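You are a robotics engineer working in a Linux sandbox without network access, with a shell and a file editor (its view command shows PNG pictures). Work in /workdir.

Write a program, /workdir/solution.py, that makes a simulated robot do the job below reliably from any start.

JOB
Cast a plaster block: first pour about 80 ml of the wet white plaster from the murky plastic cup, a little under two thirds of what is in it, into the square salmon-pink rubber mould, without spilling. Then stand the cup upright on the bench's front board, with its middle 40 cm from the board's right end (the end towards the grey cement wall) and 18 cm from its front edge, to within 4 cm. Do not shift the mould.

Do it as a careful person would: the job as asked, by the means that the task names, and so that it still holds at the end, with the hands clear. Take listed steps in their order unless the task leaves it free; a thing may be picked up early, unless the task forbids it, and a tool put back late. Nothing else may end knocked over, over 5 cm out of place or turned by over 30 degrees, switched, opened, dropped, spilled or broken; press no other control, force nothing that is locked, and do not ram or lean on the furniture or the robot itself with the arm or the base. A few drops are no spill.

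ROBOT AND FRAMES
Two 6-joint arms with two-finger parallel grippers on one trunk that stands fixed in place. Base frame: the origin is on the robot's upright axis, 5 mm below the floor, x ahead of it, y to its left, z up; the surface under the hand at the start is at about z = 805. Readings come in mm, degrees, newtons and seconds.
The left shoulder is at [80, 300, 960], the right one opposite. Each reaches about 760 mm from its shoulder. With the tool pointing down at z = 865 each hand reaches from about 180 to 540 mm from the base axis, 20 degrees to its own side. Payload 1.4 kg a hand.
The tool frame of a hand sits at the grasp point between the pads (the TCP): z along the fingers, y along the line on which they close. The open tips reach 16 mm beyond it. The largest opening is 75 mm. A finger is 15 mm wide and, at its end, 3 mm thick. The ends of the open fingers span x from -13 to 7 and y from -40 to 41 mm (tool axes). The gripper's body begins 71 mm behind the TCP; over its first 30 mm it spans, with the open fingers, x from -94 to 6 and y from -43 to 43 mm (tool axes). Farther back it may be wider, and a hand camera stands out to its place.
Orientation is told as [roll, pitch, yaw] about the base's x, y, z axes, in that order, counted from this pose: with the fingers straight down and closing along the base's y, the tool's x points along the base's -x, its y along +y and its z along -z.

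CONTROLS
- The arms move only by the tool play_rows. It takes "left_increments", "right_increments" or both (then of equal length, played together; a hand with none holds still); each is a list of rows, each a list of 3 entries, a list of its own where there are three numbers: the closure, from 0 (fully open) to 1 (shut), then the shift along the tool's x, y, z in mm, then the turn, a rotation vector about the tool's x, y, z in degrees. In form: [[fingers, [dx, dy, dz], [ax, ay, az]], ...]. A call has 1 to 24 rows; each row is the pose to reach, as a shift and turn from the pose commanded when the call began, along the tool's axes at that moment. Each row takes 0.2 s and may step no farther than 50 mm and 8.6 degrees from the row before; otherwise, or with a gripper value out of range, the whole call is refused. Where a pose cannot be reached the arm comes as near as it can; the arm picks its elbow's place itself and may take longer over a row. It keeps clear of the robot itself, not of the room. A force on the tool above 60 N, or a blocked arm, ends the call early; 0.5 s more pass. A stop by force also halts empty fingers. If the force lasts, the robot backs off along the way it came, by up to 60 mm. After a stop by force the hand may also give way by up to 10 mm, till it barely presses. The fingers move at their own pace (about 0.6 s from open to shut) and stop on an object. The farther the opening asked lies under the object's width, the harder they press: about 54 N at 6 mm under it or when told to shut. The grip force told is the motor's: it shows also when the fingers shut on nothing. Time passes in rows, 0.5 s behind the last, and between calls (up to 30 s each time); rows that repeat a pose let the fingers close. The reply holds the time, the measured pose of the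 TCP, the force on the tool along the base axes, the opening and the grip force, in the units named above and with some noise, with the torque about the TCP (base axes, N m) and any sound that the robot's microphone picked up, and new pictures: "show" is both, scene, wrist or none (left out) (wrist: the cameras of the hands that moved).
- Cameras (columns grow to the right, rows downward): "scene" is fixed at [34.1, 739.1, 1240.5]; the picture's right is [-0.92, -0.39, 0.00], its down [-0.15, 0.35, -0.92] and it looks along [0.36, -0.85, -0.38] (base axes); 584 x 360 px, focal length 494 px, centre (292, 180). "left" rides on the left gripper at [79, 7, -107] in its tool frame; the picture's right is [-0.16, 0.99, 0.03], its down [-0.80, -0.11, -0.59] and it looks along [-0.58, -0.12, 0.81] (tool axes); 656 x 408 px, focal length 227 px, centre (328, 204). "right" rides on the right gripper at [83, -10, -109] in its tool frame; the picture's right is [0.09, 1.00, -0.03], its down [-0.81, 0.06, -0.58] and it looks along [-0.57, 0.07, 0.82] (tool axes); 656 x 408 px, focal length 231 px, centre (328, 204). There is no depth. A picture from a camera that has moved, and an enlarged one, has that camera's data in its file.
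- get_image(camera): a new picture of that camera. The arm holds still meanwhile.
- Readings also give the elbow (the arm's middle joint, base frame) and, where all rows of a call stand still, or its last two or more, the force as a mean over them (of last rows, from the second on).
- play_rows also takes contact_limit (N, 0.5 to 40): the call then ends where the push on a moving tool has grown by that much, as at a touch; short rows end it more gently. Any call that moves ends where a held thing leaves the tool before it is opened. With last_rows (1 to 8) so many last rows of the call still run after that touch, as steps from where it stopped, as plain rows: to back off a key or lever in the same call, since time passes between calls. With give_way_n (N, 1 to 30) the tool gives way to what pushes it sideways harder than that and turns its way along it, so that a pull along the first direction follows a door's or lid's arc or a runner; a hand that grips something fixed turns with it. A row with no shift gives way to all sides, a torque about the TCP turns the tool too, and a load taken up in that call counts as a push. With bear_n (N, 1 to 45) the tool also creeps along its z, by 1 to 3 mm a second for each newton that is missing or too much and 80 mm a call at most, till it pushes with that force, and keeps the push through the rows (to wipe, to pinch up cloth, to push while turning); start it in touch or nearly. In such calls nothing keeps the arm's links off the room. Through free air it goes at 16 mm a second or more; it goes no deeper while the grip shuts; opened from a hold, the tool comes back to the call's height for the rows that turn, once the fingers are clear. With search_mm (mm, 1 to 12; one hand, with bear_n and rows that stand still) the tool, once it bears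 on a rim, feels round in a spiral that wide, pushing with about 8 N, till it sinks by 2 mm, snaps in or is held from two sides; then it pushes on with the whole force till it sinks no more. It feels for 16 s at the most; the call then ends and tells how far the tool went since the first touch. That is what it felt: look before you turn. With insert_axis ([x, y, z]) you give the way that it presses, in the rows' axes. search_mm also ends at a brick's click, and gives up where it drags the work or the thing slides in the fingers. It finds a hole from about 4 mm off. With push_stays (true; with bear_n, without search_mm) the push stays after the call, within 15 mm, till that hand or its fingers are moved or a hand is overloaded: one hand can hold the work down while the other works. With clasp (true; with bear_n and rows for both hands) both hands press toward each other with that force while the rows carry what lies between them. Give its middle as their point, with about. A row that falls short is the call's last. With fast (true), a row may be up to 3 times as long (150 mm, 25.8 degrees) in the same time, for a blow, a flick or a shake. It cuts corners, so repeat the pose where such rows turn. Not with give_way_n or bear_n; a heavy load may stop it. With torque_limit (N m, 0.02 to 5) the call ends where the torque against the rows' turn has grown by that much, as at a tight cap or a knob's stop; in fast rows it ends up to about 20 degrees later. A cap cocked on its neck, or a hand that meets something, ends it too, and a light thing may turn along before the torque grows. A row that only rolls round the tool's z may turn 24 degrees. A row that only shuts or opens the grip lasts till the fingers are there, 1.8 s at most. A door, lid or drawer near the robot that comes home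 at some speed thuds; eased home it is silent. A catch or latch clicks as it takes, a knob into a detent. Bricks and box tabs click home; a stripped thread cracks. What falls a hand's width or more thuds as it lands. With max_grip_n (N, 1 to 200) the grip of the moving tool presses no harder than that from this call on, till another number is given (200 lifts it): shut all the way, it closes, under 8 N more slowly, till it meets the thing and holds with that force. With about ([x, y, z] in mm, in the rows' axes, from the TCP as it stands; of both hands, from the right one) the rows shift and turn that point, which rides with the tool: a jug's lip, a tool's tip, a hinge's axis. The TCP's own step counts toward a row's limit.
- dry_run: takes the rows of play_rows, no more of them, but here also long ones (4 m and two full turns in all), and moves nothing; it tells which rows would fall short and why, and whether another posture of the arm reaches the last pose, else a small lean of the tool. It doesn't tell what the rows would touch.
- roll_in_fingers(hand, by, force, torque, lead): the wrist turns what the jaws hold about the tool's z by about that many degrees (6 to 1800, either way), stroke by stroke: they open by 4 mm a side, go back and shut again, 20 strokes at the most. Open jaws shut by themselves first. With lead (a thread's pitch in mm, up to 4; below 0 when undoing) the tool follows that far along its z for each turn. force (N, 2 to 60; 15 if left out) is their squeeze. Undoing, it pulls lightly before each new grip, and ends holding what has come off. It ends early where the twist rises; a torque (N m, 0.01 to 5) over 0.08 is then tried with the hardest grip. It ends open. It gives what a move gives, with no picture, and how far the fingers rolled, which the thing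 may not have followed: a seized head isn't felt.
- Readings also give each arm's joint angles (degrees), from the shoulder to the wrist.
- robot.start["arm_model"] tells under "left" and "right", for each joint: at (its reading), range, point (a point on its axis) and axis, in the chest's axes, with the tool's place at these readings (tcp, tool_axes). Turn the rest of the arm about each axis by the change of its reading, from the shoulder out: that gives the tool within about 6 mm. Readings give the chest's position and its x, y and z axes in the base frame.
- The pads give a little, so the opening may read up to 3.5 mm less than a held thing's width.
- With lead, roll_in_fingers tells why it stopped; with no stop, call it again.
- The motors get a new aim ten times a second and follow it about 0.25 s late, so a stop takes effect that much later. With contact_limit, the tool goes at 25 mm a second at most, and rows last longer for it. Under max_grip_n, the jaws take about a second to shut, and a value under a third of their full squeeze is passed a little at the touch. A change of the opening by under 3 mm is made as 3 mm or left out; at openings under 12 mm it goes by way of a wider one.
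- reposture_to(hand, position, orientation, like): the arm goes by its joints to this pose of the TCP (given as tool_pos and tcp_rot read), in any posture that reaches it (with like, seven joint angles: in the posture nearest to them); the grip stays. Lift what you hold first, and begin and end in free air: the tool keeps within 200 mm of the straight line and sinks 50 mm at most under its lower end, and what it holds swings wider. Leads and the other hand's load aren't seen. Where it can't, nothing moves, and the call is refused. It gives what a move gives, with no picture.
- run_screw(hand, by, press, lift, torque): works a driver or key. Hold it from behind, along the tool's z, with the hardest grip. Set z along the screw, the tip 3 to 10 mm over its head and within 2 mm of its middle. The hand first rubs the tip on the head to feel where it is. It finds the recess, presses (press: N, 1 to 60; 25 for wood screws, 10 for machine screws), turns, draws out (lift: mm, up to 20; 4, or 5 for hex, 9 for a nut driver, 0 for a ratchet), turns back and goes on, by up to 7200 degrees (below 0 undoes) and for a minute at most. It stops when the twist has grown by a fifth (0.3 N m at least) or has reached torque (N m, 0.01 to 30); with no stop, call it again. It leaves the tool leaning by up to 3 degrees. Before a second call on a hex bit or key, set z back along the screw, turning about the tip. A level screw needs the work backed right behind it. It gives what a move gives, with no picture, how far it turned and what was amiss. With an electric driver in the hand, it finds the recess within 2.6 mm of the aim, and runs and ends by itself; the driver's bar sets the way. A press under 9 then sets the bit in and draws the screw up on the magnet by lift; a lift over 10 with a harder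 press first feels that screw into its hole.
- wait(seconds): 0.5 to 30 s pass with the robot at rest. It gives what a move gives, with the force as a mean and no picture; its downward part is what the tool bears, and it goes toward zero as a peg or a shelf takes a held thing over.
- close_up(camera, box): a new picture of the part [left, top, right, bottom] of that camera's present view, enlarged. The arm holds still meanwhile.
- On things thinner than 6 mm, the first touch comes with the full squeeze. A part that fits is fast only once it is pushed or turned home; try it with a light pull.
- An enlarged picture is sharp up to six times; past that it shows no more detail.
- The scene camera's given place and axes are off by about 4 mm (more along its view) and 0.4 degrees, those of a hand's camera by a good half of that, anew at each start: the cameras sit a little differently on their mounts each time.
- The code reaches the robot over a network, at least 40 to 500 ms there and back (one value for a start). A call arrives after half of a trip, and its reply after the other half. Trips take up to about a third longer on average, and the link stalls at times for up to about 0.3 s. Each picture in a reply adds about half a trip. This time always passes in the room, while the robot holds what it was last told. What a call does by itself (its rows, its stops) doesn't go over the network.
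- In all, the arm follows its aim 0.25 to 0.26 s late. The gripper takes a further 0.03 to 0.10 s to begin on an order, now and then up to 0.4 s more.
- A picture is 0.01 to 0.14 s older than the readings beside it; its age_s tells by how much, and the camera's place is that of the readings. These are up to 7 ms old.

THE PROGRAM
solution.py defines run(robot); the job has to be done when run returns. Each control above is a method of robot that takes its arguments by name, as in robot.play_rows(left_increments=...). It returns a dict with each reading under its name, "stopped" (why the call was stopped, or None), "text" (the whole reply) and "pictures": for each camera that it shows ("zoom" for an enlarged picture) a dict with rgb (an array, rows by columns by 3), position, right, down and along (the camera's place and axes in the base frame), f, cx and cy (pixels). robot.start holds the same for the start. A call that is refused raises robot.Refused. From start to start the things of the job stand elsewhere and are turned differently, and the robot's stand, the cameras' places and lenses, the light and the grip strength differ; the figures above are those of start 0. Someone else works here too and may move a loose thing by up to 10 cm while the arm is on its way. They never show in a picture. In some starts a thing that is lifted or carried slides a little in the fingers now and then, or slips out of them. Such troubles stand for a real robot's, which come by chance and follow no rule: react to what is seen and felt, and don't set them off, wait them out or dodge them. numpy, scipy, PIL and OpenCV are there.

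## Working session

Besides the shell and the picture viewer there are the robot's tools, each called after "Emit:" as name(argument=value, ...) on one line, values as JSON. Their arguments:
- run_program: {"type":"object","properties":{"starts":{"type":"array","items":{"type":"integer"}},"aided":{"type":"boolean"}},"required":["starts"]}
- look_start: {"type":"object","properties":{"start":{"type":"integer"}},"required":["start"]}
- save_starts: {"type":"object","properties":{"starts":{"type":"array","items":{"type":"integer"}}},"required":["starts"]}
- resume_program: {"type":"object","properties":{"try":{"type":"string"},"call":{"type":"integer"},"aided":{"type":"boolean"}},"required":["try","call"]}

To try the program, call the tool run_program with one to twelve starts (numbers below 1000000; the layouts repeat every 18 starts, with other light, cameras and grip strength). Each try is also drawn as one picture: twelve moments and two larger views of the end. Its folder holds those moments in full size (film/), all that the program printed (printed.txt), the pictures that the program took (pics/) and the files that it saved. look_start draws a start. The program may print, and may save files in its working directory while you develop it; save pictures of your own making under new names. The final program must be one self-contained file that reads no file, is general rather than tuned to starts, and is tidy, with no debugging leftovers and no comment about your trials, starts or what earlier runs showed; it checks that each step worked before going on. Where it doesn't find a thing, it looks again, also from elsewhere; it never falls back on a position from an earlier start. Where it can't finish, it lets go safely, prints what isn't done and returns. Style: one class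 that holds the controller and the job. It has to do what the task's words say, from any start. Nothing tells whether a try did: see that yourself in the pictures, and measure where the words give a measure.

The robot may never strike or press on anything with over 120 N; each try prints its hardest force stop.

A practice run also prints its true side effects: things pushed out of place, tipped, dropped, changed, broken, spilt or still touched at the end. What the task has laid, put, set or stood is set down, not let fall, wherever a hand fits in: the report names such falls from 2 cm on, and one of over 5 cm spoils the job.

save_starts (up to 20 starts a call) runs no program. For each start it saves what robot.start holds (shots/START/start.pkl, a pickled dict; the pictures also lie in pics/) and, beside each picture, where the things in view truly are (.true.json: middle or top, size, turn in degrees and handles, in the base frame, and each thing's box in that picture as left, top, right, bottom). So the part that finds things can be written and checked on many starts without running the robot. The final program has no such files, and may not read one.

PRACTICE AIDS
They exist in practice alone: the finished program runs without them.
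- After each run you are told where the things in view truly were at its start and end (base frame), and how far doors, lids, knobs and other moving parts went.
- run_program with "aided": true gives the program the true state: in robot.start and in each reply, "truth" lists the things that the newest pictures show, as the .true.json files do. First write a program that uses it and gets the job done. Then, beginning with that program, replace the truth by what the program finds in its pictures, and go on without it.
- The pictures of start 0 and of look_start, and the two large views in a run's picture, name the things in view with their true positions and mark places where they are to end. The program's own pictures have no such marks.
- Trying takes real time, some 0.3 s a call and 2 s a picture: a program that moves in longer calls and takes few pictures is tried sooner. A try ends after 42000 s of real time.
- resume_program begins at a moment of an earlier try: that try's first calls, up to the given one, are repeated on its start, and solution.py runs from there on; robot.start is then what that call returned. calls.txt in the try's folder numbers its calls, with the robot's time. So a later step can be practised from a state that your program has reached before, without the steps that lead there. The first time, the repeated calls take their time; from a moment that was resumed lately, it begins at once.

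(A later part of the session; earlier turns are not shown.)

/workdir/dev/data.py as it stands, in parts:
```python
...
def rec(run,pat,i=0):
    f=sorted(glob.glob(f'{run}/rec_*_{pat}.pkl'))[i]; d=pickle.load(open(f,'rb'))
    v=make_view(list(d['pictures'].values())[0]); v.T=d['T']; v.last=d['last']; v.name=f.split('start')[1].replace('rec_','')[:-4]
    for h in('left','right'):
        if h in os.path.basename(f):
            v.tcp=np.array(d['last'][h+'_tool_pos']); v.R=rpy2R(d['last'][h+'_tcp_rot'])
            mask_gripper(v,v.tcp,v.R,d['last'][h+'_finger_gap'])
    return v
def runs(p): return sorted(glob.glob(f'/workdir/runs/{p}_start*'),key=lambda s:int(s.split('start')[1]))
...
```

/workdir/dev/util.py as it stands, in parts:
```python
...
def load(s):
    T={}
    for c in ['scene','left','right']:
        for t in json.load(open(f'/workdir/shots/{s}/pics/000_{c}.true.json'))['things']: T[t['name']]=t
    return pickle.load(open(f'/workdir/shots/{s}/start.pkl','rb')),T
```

View /tmp/m.png

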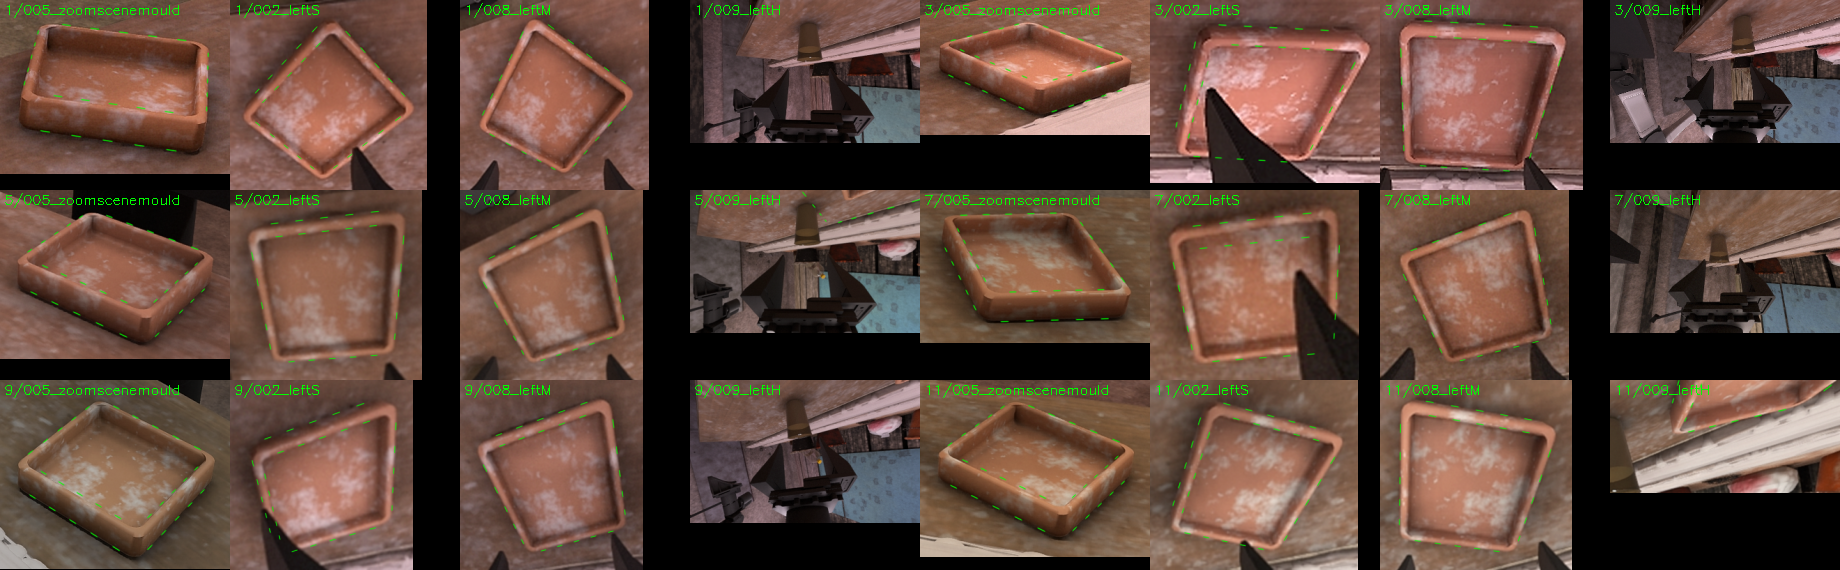

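```bash
cd /workdir && ls && ls dev runs | head -100 && cat dev/kin.py dev/vis.py
```

```text
dev
pics
runs
shots
solution.py
start0
dev:
base.py
data.py
e1.py
e2.py
e3.py
e4.py
feat.py
kin.py
mont.py
ov.py
reach.py
reach2.py
t1.py
t2.py
t3.py
util.py
vis.py

runs:
003_start18
003_start36
004_start36
005_start36
007_start0
007_start1
007_start10
007_start11
007_start2
007_start3
007_start4
007_start5
007_start6
007_start7
007_start8
007_start9
import numpy as np
from scipy.spatial.transform import Rotation as Rot
R0=np.diag([-1.,1,-1])
UP=np.array([0,0,1.])
def rot(v): return Rot.from_rotvec(np.asarray(v,float),degrees=True).as_matrix()
def rotvec(R): return Rot.from_matrix(R).as_rotvec(degrees=True)
def rpy2R(r): return Rot.from_euler('xyz',r,degrees=True).as_matrix()@R0
def R2rpy(R): return Rot.from_matrix(R@R0).as_euler('xyz',degrees=True)
def aim(yaw,dip): return rot([0,0,yaw])@rot([0,dip-90,0])@R0
class Arm:
    def __init__(s,m,chest):
        k=[0,1,3,4,5,6]
        s.at=np.array(m['at'])[k]; s.axis=np.array(m['axis'])[k]; s.pt=np.array(m['point'])[k]+chest
        s.rng=np.array(m['range'])[k]; s.tcp=np.array(m['tcp'])+chest; s.R=np.array(m['tool_axes']).T
    def fk(s,q):
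        R=np.eye(3);t=np.zeros(3);A=[];P=[]
        for a,p,d in zip(s.axis,s.pt,q-s.at):
            A.append(R@a);P.append(R@p+t)
            r=rot(a*d); t=R@(p-r@p)+t; R=R@r
        return R@s.tcp+t,R@s.R,np.array(A),np.array(P)
    def ik(s,p,R,q):
        q=np.array(q,float)
        for i in range(60):
            pp,RR,A,P=s.fk(q)
            e=np.r_[p-pp,200*np.radians(rotvec(R@RR.T))]
            if np.linalg.norm(e)<0.1: break
            J=np.vstack([np.cross(A,pp-P).T,200*A.T])
            d=np.degrees(np.linalg.solve(J.T@J+25*np.eye(6),J.T@e))
            q=np.clip(q+d/max(1,abs(d).max()/20),s.rng[:,0],s.rng[:,1])
        return q,np.linalg.norm(e)
    def margin(s,q): return min((q-s.rng[:,0]).min(),(s.rng[:,1]-q).min())
from types import SimpleNamespace as Record
import cv2
import numpy as np
from scipy import ndimage
from kin import rot,rotvec,UP,rpy2R

CUP_HEIGHT, CUP_FOOT, CUP_TAPER, CUP_LIP = 85.0, 24.0, 0.106, 34.2
CUP_WALL, CUP_FLOOR = 1.0, 2.0
MOULD_HALF, MOULD_WALL, MOULD_HEIGHT = 65.0, 8.0, 28.0
LIGHT, OLIVE, RED = 0, 1, 2

def unit(v):
    v = np.asarray(v, float)
    return v / np.maximum(np.linalg.norm(v, axis=-1, keepdims=True), 1e-9)

def make_view(picture):
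    r, g, b = np.moveaxis(np.log(picture["rgb"].astype(np.float32) + 10), 2, 0)
    return Record(eye=np.array(picture["position"], float),
                  axes=np.array([picture["right"], picture["down"], picture["along"]], float),
                  f=picture["f"], centre=np.array([picture["cx"], picture["cy"]]) - 0.5,
                  colour=np.dstack([(r + g + b) / 3, 2 * g - r - b, r - g]), rgb=picture["rgb"],
                  free=np.ones(r.shape, np.uint8))

def project(view, points):
    local = (points - view.eye) @ view.axes.T
    return view.centre + view.f * local[..., :2] / np.maximum(local[..., 2:], 1.0)

def sample(image, pixels):
    flat = np.clip(pixels.reshape(-1, 2), -9, 9999).astype(np.float32)
    grid = np.resize(flat, (len(flat) // 1000 + 1, 1000, 2))
    found = cv2.remap(image, grid, None, cv2.INTER_LINEAR)
    return found.reshape((-1,) + image.shape[2:])[:len(flat)].reshape(pixels.shape[:-1] + image.shape[2:])

def mask_gripper(view, tcp, axes, gap):
    parts = [[(x, y, z) for x in (-94, 7) for y in (-60, 60) for z in (-62, -85)],
             [(x, y, z) for x in (-94, 0) for y in (-45, 45) for z in (-80, -150)]]
    for side in (-1, 1):
        parts.append([(x, side * (gap / 2 + y), 18) for x in (-13, 7) for y in (0, 5)]
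                     + [(x, side * (gap / 2 + y), -62) for x in (-94, 7) for y in (0, 33)])
    for part in parts:
        hull = cv2.convexHull(project(view, tcp + np.array(part) @ axes.T).round().astype(np.int32))
        cv2.fillConvexPoly(view.free, hull, 0)

def cup_radius(height):
    return CUP_FOOT + CUP_TAPER * height

def contrast(view, image, inner, outer, limit):
    inner, outer = project(view, inner), project(view, outer)
    seen = sample(view.free, inner) * sample(view.free, outer)
    return np.clip((sample(image, inner) - sample(image, outer)) / limit, -1, 1) * seen, seen

def cup_scores(view, feet, level):
    colour = cv2.GaussianBlur(view.colour, (0, 0), 1.1)
    away = unit((feet - view.eye) * [1, 1, 0])[:, None]
    side = np.cross(UP, away)

    def place(spots):
        spots = np.array(spots, float)
        return feet[:, None] + spots[:, :1] * away + spots[:, 1:2] * side + spots[:, 2:] * UP

    pairs = [((0, s * (cup_radius(h) - 6), h), (0, s * (cup_radius(h) + 7), h)) for s in (-1, 1) for h in range(10, 80, 11)]
    pairs += [((-18, s, 8), (-32, 1.5 * s, -5)) for s in (-10, 10)]
    pairs += [((28, s, 79), (42, 1.4 * s, 93)) for s in (-15, 0, 15)]
    inner, outer = map(place, zip(*pairs))
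    wall, seen = contrast(view, colour[..., OLIVE] - 0.3 * colour[..., LIGHT], inner, outer, 0.1)
    wall = (wall - 0.3 * seen).mean(1) / 0.7
    above = (level + CUP_HEIGHT) / 2 + 2
    pairs = [((16, s, level), (28, 1.4 * s, above)) for s in (-10, 0, 10)]
    pairs += [((16, s, level), (-25, s, level / 2)) for s in (-10, 10)]
    pairs += [((14, 1.2 * s, level), (10, 3.1 * s, above)) for s in (-10, 10)]
    inner, outer = map(place, zip(*pairs))
    ray = view.eye - inner
    at_rim = inner + ray * (CUP_HEIGHT - level) / np.maximum(ray[..., 2:], 1) - feet[:, None]
    direct = np.linalg.norm(at_rim[..., :2], axis=-1) < CUP_LIP - 2
    plaster, seen = contrast(view, colour[..., LIGHT], inner, outer, np.where(direct, 0.7, 0.15))
    return 0.6 * wall + 0.4 * ((plaster - 0.3 * seen) * np.where(direct, 1.5, 0.7)).mean(1) / 0.7

def salmon(view):
    return view.colour @ np.float32([0.25, -0.5, 1.0])

def mould_scores(view, feet, yaws):
    image = cv2.GaussianBlur(salmon(view), (0, 0), 0.9)
    ring = np.array([rot(UP * turn) @ [1, t, 0] for turn in range(0, 360, 90) for t in np.linspace(-0.85, 0.85, 5)])
    scores = []
    for yaw in yaws:
        turned = ring @ rot(UP * yaw).T
        inner = feet[:, None] + turned * (MOULD_HALF - MOULD_WALL / 2) + UP * MOULD_HEIGHT
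        outer = feet[:, None] + turned * (MOULD_HALF + 12)
        normal = np.repeat(turned[2::5], 5, 0)
        outer[..., 2] += MOULD_HEIGHT * (((view.eye - outer) * normal).sum(-1) < 0)
        step, seen = contrast(view, image, inner, outer, 0.2)
        scores.append((step - 0.3 * seen).mean(1) / 0.7)
    return np.array(scores)

def upright_frame(axis, towards):
    side = unit(np.cross(axis, towards))
    return np.array([np.cross(side, axis), side, axis])

def chords(points):
    return np.stack([points[:-1], points[1:]], 1)

def arc(radius, height, start, end, count):
    angle = np.linspace(start, end, count + 1)
    radius = radius * (1 + (angle[1] - angle[0]) ** 2 / 12)
    return chords(np.c_[radius * np.cos(angle), radius * np.sin(angle), np.full(count + 1, height)])

def cup_edges(view, cup):
    frame = upright_frame(cup.axis, view.eye - cup.foot)
    reach, _, height = frame @ (view.eye - cup.foot)
    limb = np.arccos(min(cup_radius(height) / reach, 0.95))
    near, far = (-limb, limb), (limb, 2 * np.pi - limb)
    heights = np.linspace(4, CUP_HEIGHT - 7, 8)
    sides = [chords(np.c_[cup_radius(heights) * np.cos(limb), s * cup_radius(heights) * np.sin(limb), heights]) for s in (-1, 1)]
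    outline, inside = (far, near) if height > CUP_HEIGHT else (near, far)
    middle = [0, 0, CUP_HEIGHT / 2]
    groups = [(np.vstack(sides), middle, (0, 1, 0)),
              (arc(CUP_FOOT, 0.3, *(near if height > 0 else far), 6), middle, (0, 1, 0)),
              (arc(CUP_LIP, CUP_HEIGHT, *outline, 8), middle, (0, 1, 0))]
    if abs(height - CUP_HEIGHT) > 0.18 * reach:
        groups.append((arc(CUP_LIP, CUP_HEIGHT, *inside, 8)[1:-1], [0, 0, CUP_HEIGHT], (1, 0, 0)))
    return [(cup.foot + pieces @ frame, cup.foot + np.array(spot) @ frame, sign) for pieces, spot, sign in groups]

def edge_evidence(view, groups, reach, blur):
    pieces = np.vstack([g[0] for g in groups])
    inside, signs = (np.vstack([np.broadcast_to(g[k], (len(g[0]), 3)) for g in groups]) for k in (1, 2))
    ends = project(view, pieces)
    middle, along = ends.mean(1), ends[:, 1] - ends[:, 0]
    normal = unit(along[:, ::-1] * [1, -1])
    normal *= np.where(((middle - project(view, inside)) * normal).sum(1) < 0, -1, 1)[:, None]
    step = blur / 2.5
    count = int(reach / step) + 30
    offsets = np.arange(-count, count + 1) * step
    spots = (middle[:, None, None] + offsets[:, None, None] * normal[:, None, None]
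             + np.linspace(-0.48, 0.48, 24)[:, None] * along[:, None, None])
    colour = cv2.GaussianBlur(view.colour, (0, 0), step) if step > 0.8 else view.colour
    drop = -ndimage.gaussian_filter1d(sample(colour, spots).mean(2), 2.5, axis=1, order=1) * 6.3
    seen = ndimage.minimum_filter1d(sample(view.free, spots).min(2), 11, axis=1) > 0
    seen[:, [0, -1]] = False
    if seen.sum() < 50:
        return pieces.mean(1), normal, step, np.zeros(seen.shape), seen
    clutter = 1.5 * np.median(np.abs(drop[seen]), axis=0) + 0.003
    drop /= clutter
    strength = np.log1p((drop ** 2).sum(-1) / 4)
    strength = 2.5 * np.tanh(strength / 2.5) + 0.8 * np.tanh((drop * signs[:, None]).sum(-1) / 3)
    usual = (strength * seen).sum(1, keepdims=True) / np.maximum(seen.sum(1, keepdims=True), 1)
    return pieces.mean(1), normal, step, np.where(seen, strength - usual, 0.3), seen

def moved(thing, change):
    turn = rot(change[3:])
    middle = thing.foot + thing.axis * thing.height / 2
    return Record(foot=middle + change[:3] + turn @ (thing.foot - middle), axis=turn @ thing.axis,
                  front=turn @ thing.front, height=thing.height)

def fit(view, thing, edges, spread):
    random = np.random.default_rng(0)
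    spread = np.array(spread, float) + 1e-3
    total = np.zeros(6)
    scale = view.f / max((thing.foot - view.eye) @ view.axes[2], 60)
    width = max(spread[:3].max(), 4)
    for share, blur in ((1, width / 6), (0.4, width / 12), (0.2, 0.4), (0.08, 0.3)):
        spots, normal, step, table, seen = edge_evidence(view, edges(view, thing), 3 * share * width * scale, max(blur * scale, 1.0))
        middle = thing.foot + thing.axis * thing.height / 2
        motions = [np.broadcast_to(e, spots.shape) for e in np.eye(3)] + [np.cross(np.radians(e), spots - middle) for e in np.eye(3)]
        slopes = np.array([((project(view, spots + m / 2) - project(view, spots - m / 2)) * normal).sum(1) for m in motions]) / step
        rows, zero = np.arange(len(table)), table.shape[1] // 2
        mean, scatter = np.zeros(6), np.diag((share * spread) ** 2)
        for count in [12000] + [1500] * 9:
            tries = random.multivariate_normal(mean, scatter, count)
            tries[0] = mean
            at = np.clip(zero + tries @ slopes, 0, 2 * zero - 1e-3)
            low = at.astype(int)
            found = table[rows, low] * (1 + low - at) + table[rows, low + 1] * (at - low)
            best = np.argsort(0.5 * (((total + tries) / spread) ** 2).sum(1) - found.sum(1))[:40]
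            mean, scatter = tries[best[:10]].mean(0), 1.5 * np.cov(tries[best].T) + 1e-8 * np.eye(6)
        total += tries[best[0]]
        thing = moved(thing, tries[best[0]])
    visible = seen[rows, low[best[0]]]
    thing.seen = visible.mean()
    thing.quality = found[best[0]][visible].mean() if visible.any() else 0.0
    return thing

def mould_edges(view, mould):
    groups = []
    for turn in range(0, 360, 90):
        frame = upright_frame(mould.axis, rot(mould.axis * turn) @ mould.front)
        out = frame[0] @ (view.eye - mould.foot)

        def line(half, height):
            length = np.linspace(-1, 1, 6) * (half - 9)
            return mould.foot + chords(np.c_[np.full(6, half), length, np.full(6, height)]) @ frame

        middle = mould.foot + mould.axis * MOULD_HEIGHT
        if out > MOULD_HALF + 10:
            groups.append((line(MOULD_HALF - 0.5, 1), middle, (1, 0, 0.5)))
            groups.append((line(MOULD_HALF - MOULD_WALL + 0.5, MOULD_HEIGHT - 0.5), middle, (0, 0, 0)))
        else:
            groups.append((line(MOULD_HALF - 0.7, MOULD_HEIGHT - 0.7), middle, (0.5, 0, 1)))
    return groups

def standing(foot, height, yaw=0):
    return Record(foot=np.array(foot, float), axis=UP, front=rot(UP * yaw)[:, 0], height=height)
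```

```bash
cd /workdir && cat dev/base.py dev/e3.py dev/e4.py dev/data.py dev/util.py dev/mont.py
```

```text
import pickle
np.set_printoptions(precision=1,suppress=True,linewidth=200)
class Dev:
    def __init__(s,robot):
        s.r=robot; s.last=robot.start; s.n=0
        s.cmd={h:s.pose(h) for h in('left','right')}; s.cl={'left':0,'right':0}
        s.T={}; s.note(robot.start,'start')
    def note(s,rep,tag):
        if 'left_tool_pos' in rep: s.last=rep
        tr=rep.get('truth')
        if tr:
            for t in (tr['things'] if isinstance(tr,dict) else tr): s.T[t['name']]=t
        if rep.get('pictures'):
            d=dict(rep); d['last']={k:v for k,v in s.last.items() if k!='pictures'}; d['T']=dict(s.T)
            pickle.dump(d,open(f'rec_{s.n:03d}_{tag}.pkl','wb')); s.n+=1
        return rep
    def pose(s,h): return np.array(s.last[h+'_tool_pos']),rpy2R(s.last[h+'_tcp_rot'])
    def go(s,h,p,R,v=30,w=6,hold=0,**kw):
        p0,Ra=s.cmd[h]; p=np.array(p,float); rv=rotvec(Ra.T@R)
        n=int(max(1,np.ceil(max(np.linalg.norm(p-p0)/v,np.linalg.norm(rv)/w))))
        return s.path(h,[(p0+(p-p0)*i/n,Ra@rot(rv*i/n)) for i in list(range(1,n+1))+[n]*hold],**kw)
    def path(s,h,P,**kw):
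        for i in range(0,len(P),24):
            p0,Ra=s.cmd[h]
            rows=[[s.cl[h],(Ra.T@(p-p0)).tolist(),rotvec(Ra.T@R).tolist()] for p,R in P[i:i+24]]
            rep=s.note(s.r.play_rows(**{h+'_increments':rows},**kw),'mv'); s.cmd[h]=P[i:i+24][-1]
        pm,Rm=s.pose(h); p,R=s.cmd[h]
        print('t',rep['clock'],h,'cmd',p,'err',pm-p,rotvec(Rm@R.T),'F',rep[h+'_contact_force'],'gap',rep[h+'_finger_gap'],rep[h+'_grasp_force'],'q',rep[h+'_joint angles'],rep['stopped'])
        return rep
    def img(s,c,tag=''): return s.note(s.r.get_image(camera=c),c+tag)
    def zoom(s,pt,half,tag='',c='scene'):
        cam=s.r.start['pictures']['scene'] if c=='scene' else s.img(c,tag)['pictures'][c]
        d=np.array(pt)-cam['position']; z=d@cam['along']; u=cam['cx']+cam['f']*(d@cam['right'])/z; v=cam['cy']+cam['f']*(d@cam['down'])/z
        k=cam['f']*half/z
        return s.note(s.r.close_up(camera=c,box=[int(max(0,u-k)),int(max(0,v-k)),int(min(2*cam['cx'],u+k)),int(min(2*cam['cy'],v+k))]),'zoom'+c+tag)
    def off(s,h):
        pm,Rm=s.pose(h); p,R=s.cmd[h]; return p-pm,R@Rm.T
    def goc(s,h,p,R,n=1,**kw):
        for i in range(n):
            dp,dR=s.off(h); rep=s.go(h,np.array(p)+dp,dR@R,**kw)
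        return rep
    def pathc(s,h,P,**kw):
        dp,dR=s.off(h); return s.path(h,[(p+dp,dR@R) for p,R in P],**kw)
    def tr(s):
        for k in ('murky plastic cup','square block mould'): print('    ',{a:b for a,b in s.T[k].items() if a not in('name','size')},end='')
        print()
def run(robot):
    d=Dev(robot); CUP='murky plastic cup'
    c=np.array(d.T[CUP]['centre']); m=np.array(d.T['square block mould']['centre'])
    z0=m[2]-14
    print(robot.dry_run(left_increments=[[0,[0,0,-40],[0,0,0]],[0,[0,0,-400],[0,0,0]]]).get('text'))
    p,R=d.pose('left')
    d.go('left',[p[0],p[1],990],R)
    yaw=np.degrees(np.arctan2(c[1]-300,c[0]-60)); f=rot([0,0,yaw])@[1,0,0]
    dip=37;H=33;R=aim(yaw,dip); g=np.r_[c[:2],z0+H]
    d.go('left',g-70*f+[0,0,80],R); d.img('left')
    c=np.array(d.T[CUP]['centre']); g=np.r_[c[:2],z0+H]
    d.go('left',g-60*f+[0,0,3],R,v=15); d.img('left')
    d.goc('left',g-1*f,R,v=8); d.img('left')
    d.cl['left']=1
    d.go('left',*d.cmd['left'],hold=6,max_grip_n=25); d.img('left'); d.zoom(c,120); d.tr()
    d.goc('left',g+[0,0,40],R,v=8); d.goc('left',g+[0,0,60],R,v=8);d.zoom(g+[0,0,65],70,'','left'); d.tr()
    m=np.array(d.T['square block mould']['centre'])
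    ym=np.degrees(np.arctan2(m[1]-300,m[0]-60)); dy=20; phi=62
    Rg=aim(ym+dy,dip); u=rot([0,0,ym+dy+phi])@[1,0,0]; ax=np.cross(UP,u)
    def P(t):
        Q=rot(ax*t); lip=m+[0,0,14+22+85*np.cos(np.radians(t))-9*np.sin(np.radians(t))]-15*u
        return lip-Q@(34*u+(85-H)*UP),Q@Rg
    d.goc('left',*P(0),v=15); d.img('left'); d.tr()
    t0=0
    for t in [30,40,45,50,55,60,65,70]:
        rep=d.pathc('left',[P(x) for x in np.linspace(t0,t,int((t-t0)/2.5)+1)[1:]]); t0=t
        if t==60: print(rep['text'])
        d.zoom(m+[0,0,50],130,f'{t}')
        d.img('left',f'{t}'); d.tr()
        rep=d.note(robot.wait(seconds=3),'')
        d.zoom(m+[0,0,50],130,f'{t}b'); d.img('left',f'{t}b')
    d.pathc('left',[P(x) for x in np.linspace(t0,0,15)[1:]])
    d.img('left'); d.zoom(m+[0,0,50],130)
    b=d.T['right of the front board']; goal=np.array(b['top'])+rot([0,0,b['yaw']])@[-130.5,40,0]; print(goal)
    yaw=np.degrees(np.arctan2(goal[1]-300,goal[0]-60)); f=rot([0,0,yaw])@[1,0,0];R=aim(yaw,dip)
    d.goc('left',goal+[0,0,H+55],R,v=20)
    d.goc('left',goal+[0,0,H+15],R,v=10)
    for h in range(7): d.go('left',d.cmd['left'][0]-[0,0,4],d.cmd['left'][1],v=8,hold=2); d.img('left'); d.tr()
    d.cl['left']=0
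    d.go('left',*d.cmd['left'],hold=4)
    d.goc('left',goal+[0,0,H+5]-70*f,R,v=10); d.img('left')
    d.go('left',goal+[0,0,150]-90*f,R); d.img('scene')
def run(robot):
    d=Dev(robot); CUP='murky plastic cup'
    for h,y in (('left',190),('right',-300)):
        p,R=d.pose(h)
        if p[2]<950: d.go(h,[p[0]-20,p[1],985],R)
        d.go(h,[370,y,995],aim(0,90))
    d.img('scene','S');d.img('left','S');d.img('right','S')
    c=np.array(d.T[CUP]['centre']); m=np.array(d.T['square block mould']['centre']); z0=m[2]-14
    d.zoom(c,60,'cup'); d.zoom(m,100,'mould')
    b=d.T['right of the front board']; B=rot([0,0,b['yaw']+90]); corner=np.array(b['top'])+B@[-140,-269.5,0]
    d.go('right',corner+B@[110,40,110],aim(0,90)); d.img('right','C')
    d.go('right',corner+B@[100,330,140],aim(0,90)); d.img('right','G')
    d.go('right',[330,-380,995],aim(0,90))
    ym=np.degrees(np.arctan2(m[1]-300,m[0]-60))
    d.go('left',m+[0,0,135],aim(ym,90)); d.img('left','M')
    c=np.array(d.T[CUP]['centre'])
    yaw=np.degrees(np.arctan2(c[1]-300,c[0]-60)); f=rot([0,0,yaw])@[1,0,0]
    R=aim(yaw,37); g=np.r_[c[:2],z0+33]
    d.go('left',g-75*f+[0,0,110],R); d.go('left',g-75*f+[0,0,85],R); d.zoom(c,75,'H','left')
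    d.go('left',g-55*f+[0,0,25],R,v=15); d.zoom(c,70,'P','left')
import glob,pickle,os
from vis import *
np.set_printoptions(precision=1,suppress=True,linewidth=200)
CUP='murky plastic cup';MOULD='square block mould';BOARD='right of the front board'
def rec(run,pat,i=0):
    f=sorted(glob.glob(f'{run}/rec_*_{pat}.pkl'))[i]; d=pickle.load(open(f,'rb'))
    v=make_view(list(d['pictures'].values())[0]); v.T=d['T']; v.last=d['last']; v.name=f.split('start')[1].replace('rec_','')[:-4]
    for h in('left','right'):
        if h in os.path.basename(f):
            v.tcp=np.array(d['last'][h+'_tool_pos']); v.R=rpy2R(d['last'][h+'_tcp_rot'])
            mask_gripper(v,v.tcp,v.R,d['last'][h+'_finger_gap'])
    return v
def runs(p): return sorted(glob.glob(f'/workdir/runs/{p}_start*'),key=lambda s:int(s.split('start')[1]))
def foot(t): return np.r_[t['centre'][:2],t['foot_top_z'][0]]
from mont import montage
def draw(v,groups,crop=True,k=1,gain=1.5):
    im=np.clip(v.rgb*gain,0,255).astype(np.uint8)
    P=np.vstack([project(v,g[0]) for g in groups]); o=np.zeros(2)
    if crop:
        lo=P.reshape(-1,2).min(0);hi=P.reshape(-1,2).max(0);m=0.12*(hi-lo).max()
        lo=np.clip(lo-m,0,[im.shape[1]-9,im.shape[0]-9]).astype(int);hi=np.maximum(hi+m,lo+9).astype(int)
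        im=im[lo[1]:hi[1],lo[0]:hi[0]];o=lo;k=330/max(im.shape[:2])
    im=cv2.resize(im,None,fx=k,fy=k,interpolation=cv2.INTER_CUBIC)
    for a,b in (P-o+0.5)*k-0.5:
        a,b=0.65*a+0.35*b,0.35*a+0.65*b
        cv2.line(im,tuple((a*16).astype(int)),tuple((b*16).astype(int)),(0,255,0),1,cv2.LINE_AA,4)
    return im
import json,pickle,numpy as np
from scipy.spatial.transform import Rotation as Rot
R0=np.diag([-1.,1,-1])
def rpy2R(r): return Rot.from_euler('xyz',r,degrees=True).as_matrix()@R0
def load(s):
    T={}
    for c in ['scene','left','right']:
        for t in json.load(open(f'/workdir/shots/{s}/pics/000_{c}.true.json'))['things']: T[t['name']]=t
    return pickle.load(open(f'/workdir/shots/{s}/start.pkl','rb')),T
import sys,glob,pickle,cv2,numpy as np
def montage(ims,cols,out,W=656,H=408,labels=None):
    T=[]
    for i,im in enumerate(ims):
        k=min(W/im.shape[1],H/im.shape[0]); 
        if k<1 or k>1.3: im=cv2.resize(im,None,fx=k,fy=k,interpolation=cv2.INTER_AREA if k<1 else cv2.INTER_CUBIC)[:H,:W]
        t=np.zeros((H,W,3),np.uint8); t[:im.shape[0],:im.shape[1]]=im
        if labels: cv2.putText(t,labels[i],(4,14),0,0.45,(0,255,0),1)
        T.append(t)
    while len(T)%cols: T.append(T[0]*0)
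    cv2.imwrite(out,np.vstack([np.hstack(T[i:i+cols]) for i in range(0,len(T),cols)])[:,:,::-1])
if __name__=='__main__':
    cols=int(sys.argv[1]);W=int(sys.argv[2]);ims=[];L=[]
    for f in sys.argv[3:]:
        for c,p in pickle.load(open(f,'rb'))['pictures'].items(): ims.append(p['rgb']);L.append(f.split('start')[1].replace('rec_','').replace('.pkl',''))
    montage(ims,cols,'/tmp/m.png',W,W*408//656,L)
```

```bash
cd /workdir && cat dev/t1.py dev/t2.py dev/t3.py; ls runs/007_start0 runs/005_start36
```

```text
from data import *
import time,util
X,Y=np.meshgrid(np.arange(230,640,5.),np.arange(-300,480,5.),indexing='ij'); F=np.c_[X.ravel(),Y.ravel(),np.full(X.size,801.)]
def test(v):
    out=''
    for s,t in((cup_scores(v,F,59),CUP),(mould_scores(v,F,range(0,90,10)).max(0),MOULD)):
        d=np.linalg.norm(F[:,:2]-foot(v.T[t])[:2],axis=1); i=np.argmax(np.where(d<50,s,-9))
        out+=f' {s[i]:5.2f}/{s[d>80].max():4.2f} e{d[i]:3.0f}'+('!' if s[i]<=s[d>80].max() else ' ')
    return out
t=time.time()
for r in runs('007'): print(r[-2:],' | '.join(test(rec(r,c+'S')) for c in('scene','left','right')))
print((time.time()-t)/36)
o=[]
for s in range(12,36):
    d,T=util.load(s);v=make_view(d['pictures']['scene']);v.T=T;o.append(f'{s}'+test(v))
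for i in range(0,24,3): print(' | '.join(o[i:i+3]))
from data import *
import time
ims=[];L=[];t=time.time()
for r in runs('007'):
    o=r[-2:]
    for p in('zoomscenecup','zoomleftH','zoomleftP'):
        v=rec(r,p); f=foot(v.T[CUP]); c=fit(v,standing(f,85),cup_edges,[8,8,8,3,3,0] if 'left' in p else [6,6,6,.5,.5,0])
        o+=f' | q{c.quality:.2f} {c.foot-f} {np.degrees(np.cross(UP,c.axis))[:2]}'
        if p!='zoomscenecup': ims.append(draw(v,cup_edges(v,c)));L.append(v.name)
    print(o)
print((time.time()-t)/36)
montage(ims,8,'/tmp/m.png',230,280,L)
from data import *
ims=[];L=[]
for r in runs('007'):
    o=r[-2:]
    for p in('zoomscenemould','leftS','leftM','leftH'):
        v=rec(r,p); f=foot(v.T[MOULD]); y=v.T[MOULD]['yaw']; c=fit(v,standing(f,28,y),mould_edges,[14,14,14,3,3,3] if 'left' in p else [6,6,6,.5,.5,1])
        o+=f' | q{c.quality:.2f} s{c.seen:.1f} {(c.foot-f).round().astype(int)} {np.degrees(np.cross(UP,c.axis))[:2]}'
        if int(r.split('start')[1])%2: ims.append(draw(v,mould_edges(v,c),gain=1.1));L.append(v.name)
    print(o)
montage(ims,8,'/tmp/m.png',230,190,L)
runs/005_start36:
calls.txt
film
film.png
pics
printed.txt
rec_000_start.pkl
rec_001_left.pkl
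rec_002_left.pkl
rec_003_left.pkl
rec_004_left.pkl
rec_005_zoomscene.pkl
rec_006_left.pkl
rec_007_zoomleft.pkl
rec_008_left.pkl
rec_009_zoomscene30.pkl
rec_010_left30.pkl
rec_011_zoomscene30b.pkl
rec_012_left30b.pkl
rec_013_zoomscene40.pkl
rec_014_left40.pkl
rec_015_zoomscene40b.pkl
rec_016_left40b.pkl
rec_017_zoomscene45.pkl
rec_018_left45.pkl
rec_019_zoomscene45b.pkl
rec_020_left45b.pkl
rec_021_zoomscene50.pkl
rec_022_left50.pkl
rec_023_zoomscene50b.pkl
rec_024_left50b.pkl
rec_025_zoomscene55.pkl
rec_026_left55.pkl
rec_027_zoomscene55b.pkl
rec_028_left55b.pkl
rec_029_zoomscene60.pkl
rec_030_left60.pkl
rec_031_zoomscene60b.pkl
rec_032_left60b.pkl
rec_033_zoomscene65.pkl
rec_034_left65.pkl
rec_035_zoomscene65b.pkl
rec_036_left65b.pkl
rec_037_zoomscene70.pkl
rec_038_left70.pkl
rec_039_zoomscene70b.pkl
rec_040_left70b.pkl
rec_041_left.pkl
rec_042_zoomscene.pkl
rec_043_left.pkl
rec_044_left.pkl
rec_045_left.pkl
rec_046_left.pkl
rec_047_left.pkl
rec_048_left.pkl
rec_049_left.pkl
rec_050_left.pkl
rec_051_scene.pkl
solution.py

runs/007_start0:
calls.txt
film
film.png
pics
printed.txt
rec_000_start.pkl
rec_001_sceneS.pkl
rec_002_leftS.pkl
rec_003_rightS.pkl
rec_004_zoomscenecup.pkl
rec_005_zoomscenemould.pkl
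rec_006_rightC.pkl
rec_007_rightG.pkl
rec_008_leftM.pkl
rec_009_leftH.pkl
rec_010_zoomleftH.pkl
rec_011_leftP.pkl
rec_012_zoomleftP.pkl
solution.py
```

```bash
cd /workdir && python3 dev/mont.py 3 600 runs/007_start0/rec_*S.pkl runs/007_start0/rec_*right[CG].pkl runs/007_start0/rec_*_left[MHP].pkl runs/007_start0/rec_*zoom*.pkl
```

```text
(no output)
```

View /tmp/m.png

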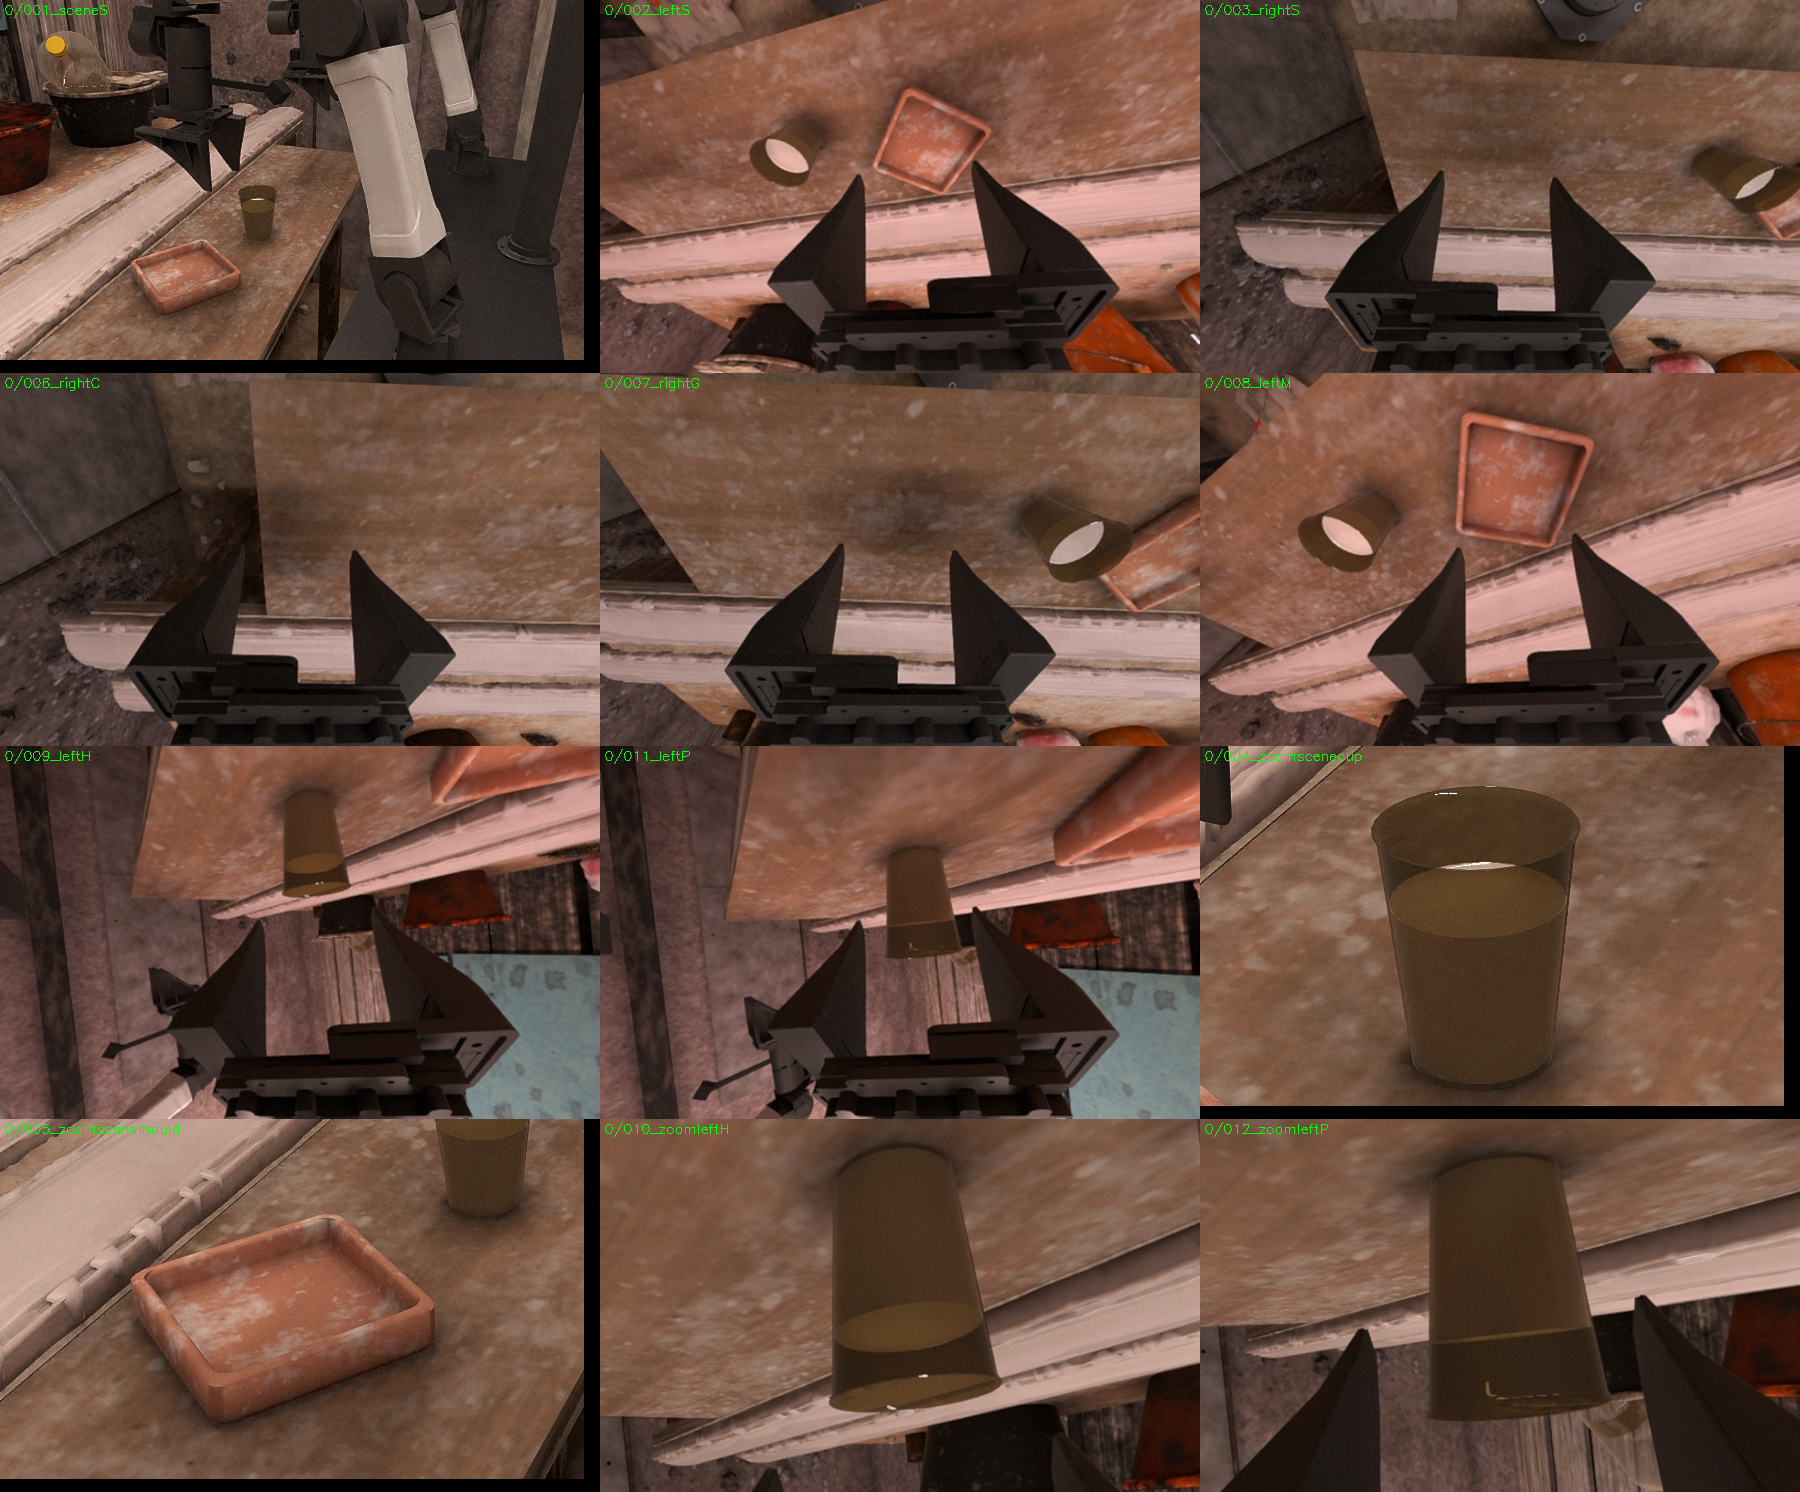

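```bash
cd /workdir && python3 dev/mont.py 3 640 $(for i in 0 1 2 3 4 5 6 7 8 9 10 11; do ls runs/007_start$i/rec_*rightS.pkl; done); cd dev; python3 -c "
from data import *
v=rec(runs('007')[0],'leftP')
for k,t in v.T.items(): print(t)
d=pickle.load(open(runs('007')[0]+'/rec_000_start.pkl','rb'))
print(d['arm_model']['left'])
print([k for k in d])
"
```

```text
{'name': 'murky plastic cup', 'centre': [398.0, 25.0, 847.0], 'size': [69.0, 67.0, 85.0], 'yaw': 69.0, 'tilt': 0, 'foot_top_z': [805.0, 890.0]}
{'name': 'square block mould', 'centre': [434.0, 204.0, 819.0], 'size': [130.0, 130.0, 28.0], 'yaw': 58.0, 'tilt': 0, 'foot_top_z': [805.0, 833.0]}
{'name': 'right of the front board', 'top': [433.0, -204.0, 805.0], 'size': [400.0, 240.0], 'yaw': -86.0}
{'name': 'front cornice mould', 'centre': [587.0, 463.0, 821.0], 'size': [2440.0, 117.0, 32.0], 'yaw': -86.0, 'tilt': 0, 'foot_top_z': [805.0, 837.0]}
{'name': 'back cornice mould', 'centre': [746.0, 474.0, 821.0], 'size': [2440.0, 117.0, 32.0], 'yaw': -86.0, 'tilt': 0, 'foot_top_z': [805.0, 837.0]}
{'at': [0.3, 26.69, 0.0, 93.32, 60.12, 89.54, -0.31], 'range': [[-148.0, 173.0], [-88.0, 118.0], [0.0, 0.0], [2.0, 175.0], [-88.0, 88.0], [2.0, 178.0], [-118.0, 118.0]], 'point': [[60.0, 300.0, -40.9], [80.0, 299.9, 0.0], [80.0, 299.9, 0.0], [198.6, 299.2, 235.9], [440.7, 298.0, 165.3], [480.1, 297.8, 91.2], [440.5, 297.7, 56.0]], 'axis': [[0.0, 0.0, -1.0], [0.0053, 1.0, 0.0], [0.0, 0.0, 0.0], [0.0053, 1.0, 0.0], [0.0053, 1.0, 0.0], [1.0, -0.0053, -0.0022], [0.0023, 0.008, 1.0]], 'slides': [False, False, False, False, False, False, False], 'tcp': [396.2, 297.1, -74.9], 'tool_axes': [[-0.9999, 0.0107, 0.0022], [0.0107, 0.9999, -0.008], [-0.0023, -0.008, -1.0]]}
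['stopped', 'text', 'clock', 'left_tool_pos', 'left_tcp_rot', 'left_contact_force', 'left_torque', 'left_finger_gap', 'left_grasp_force', 'left_joint angles', 'left_elbow', 'right_tool_pos', 'right_tcp_rot', 'right_contact_force', 'right_torque', 'right_finger_gap', 'right_grasp_force', 'right_joint angles', 'right_elbow', 'chest position', 'chest axes', 'truth', 'pictures', 'arm_model', 'last', 'T']
```

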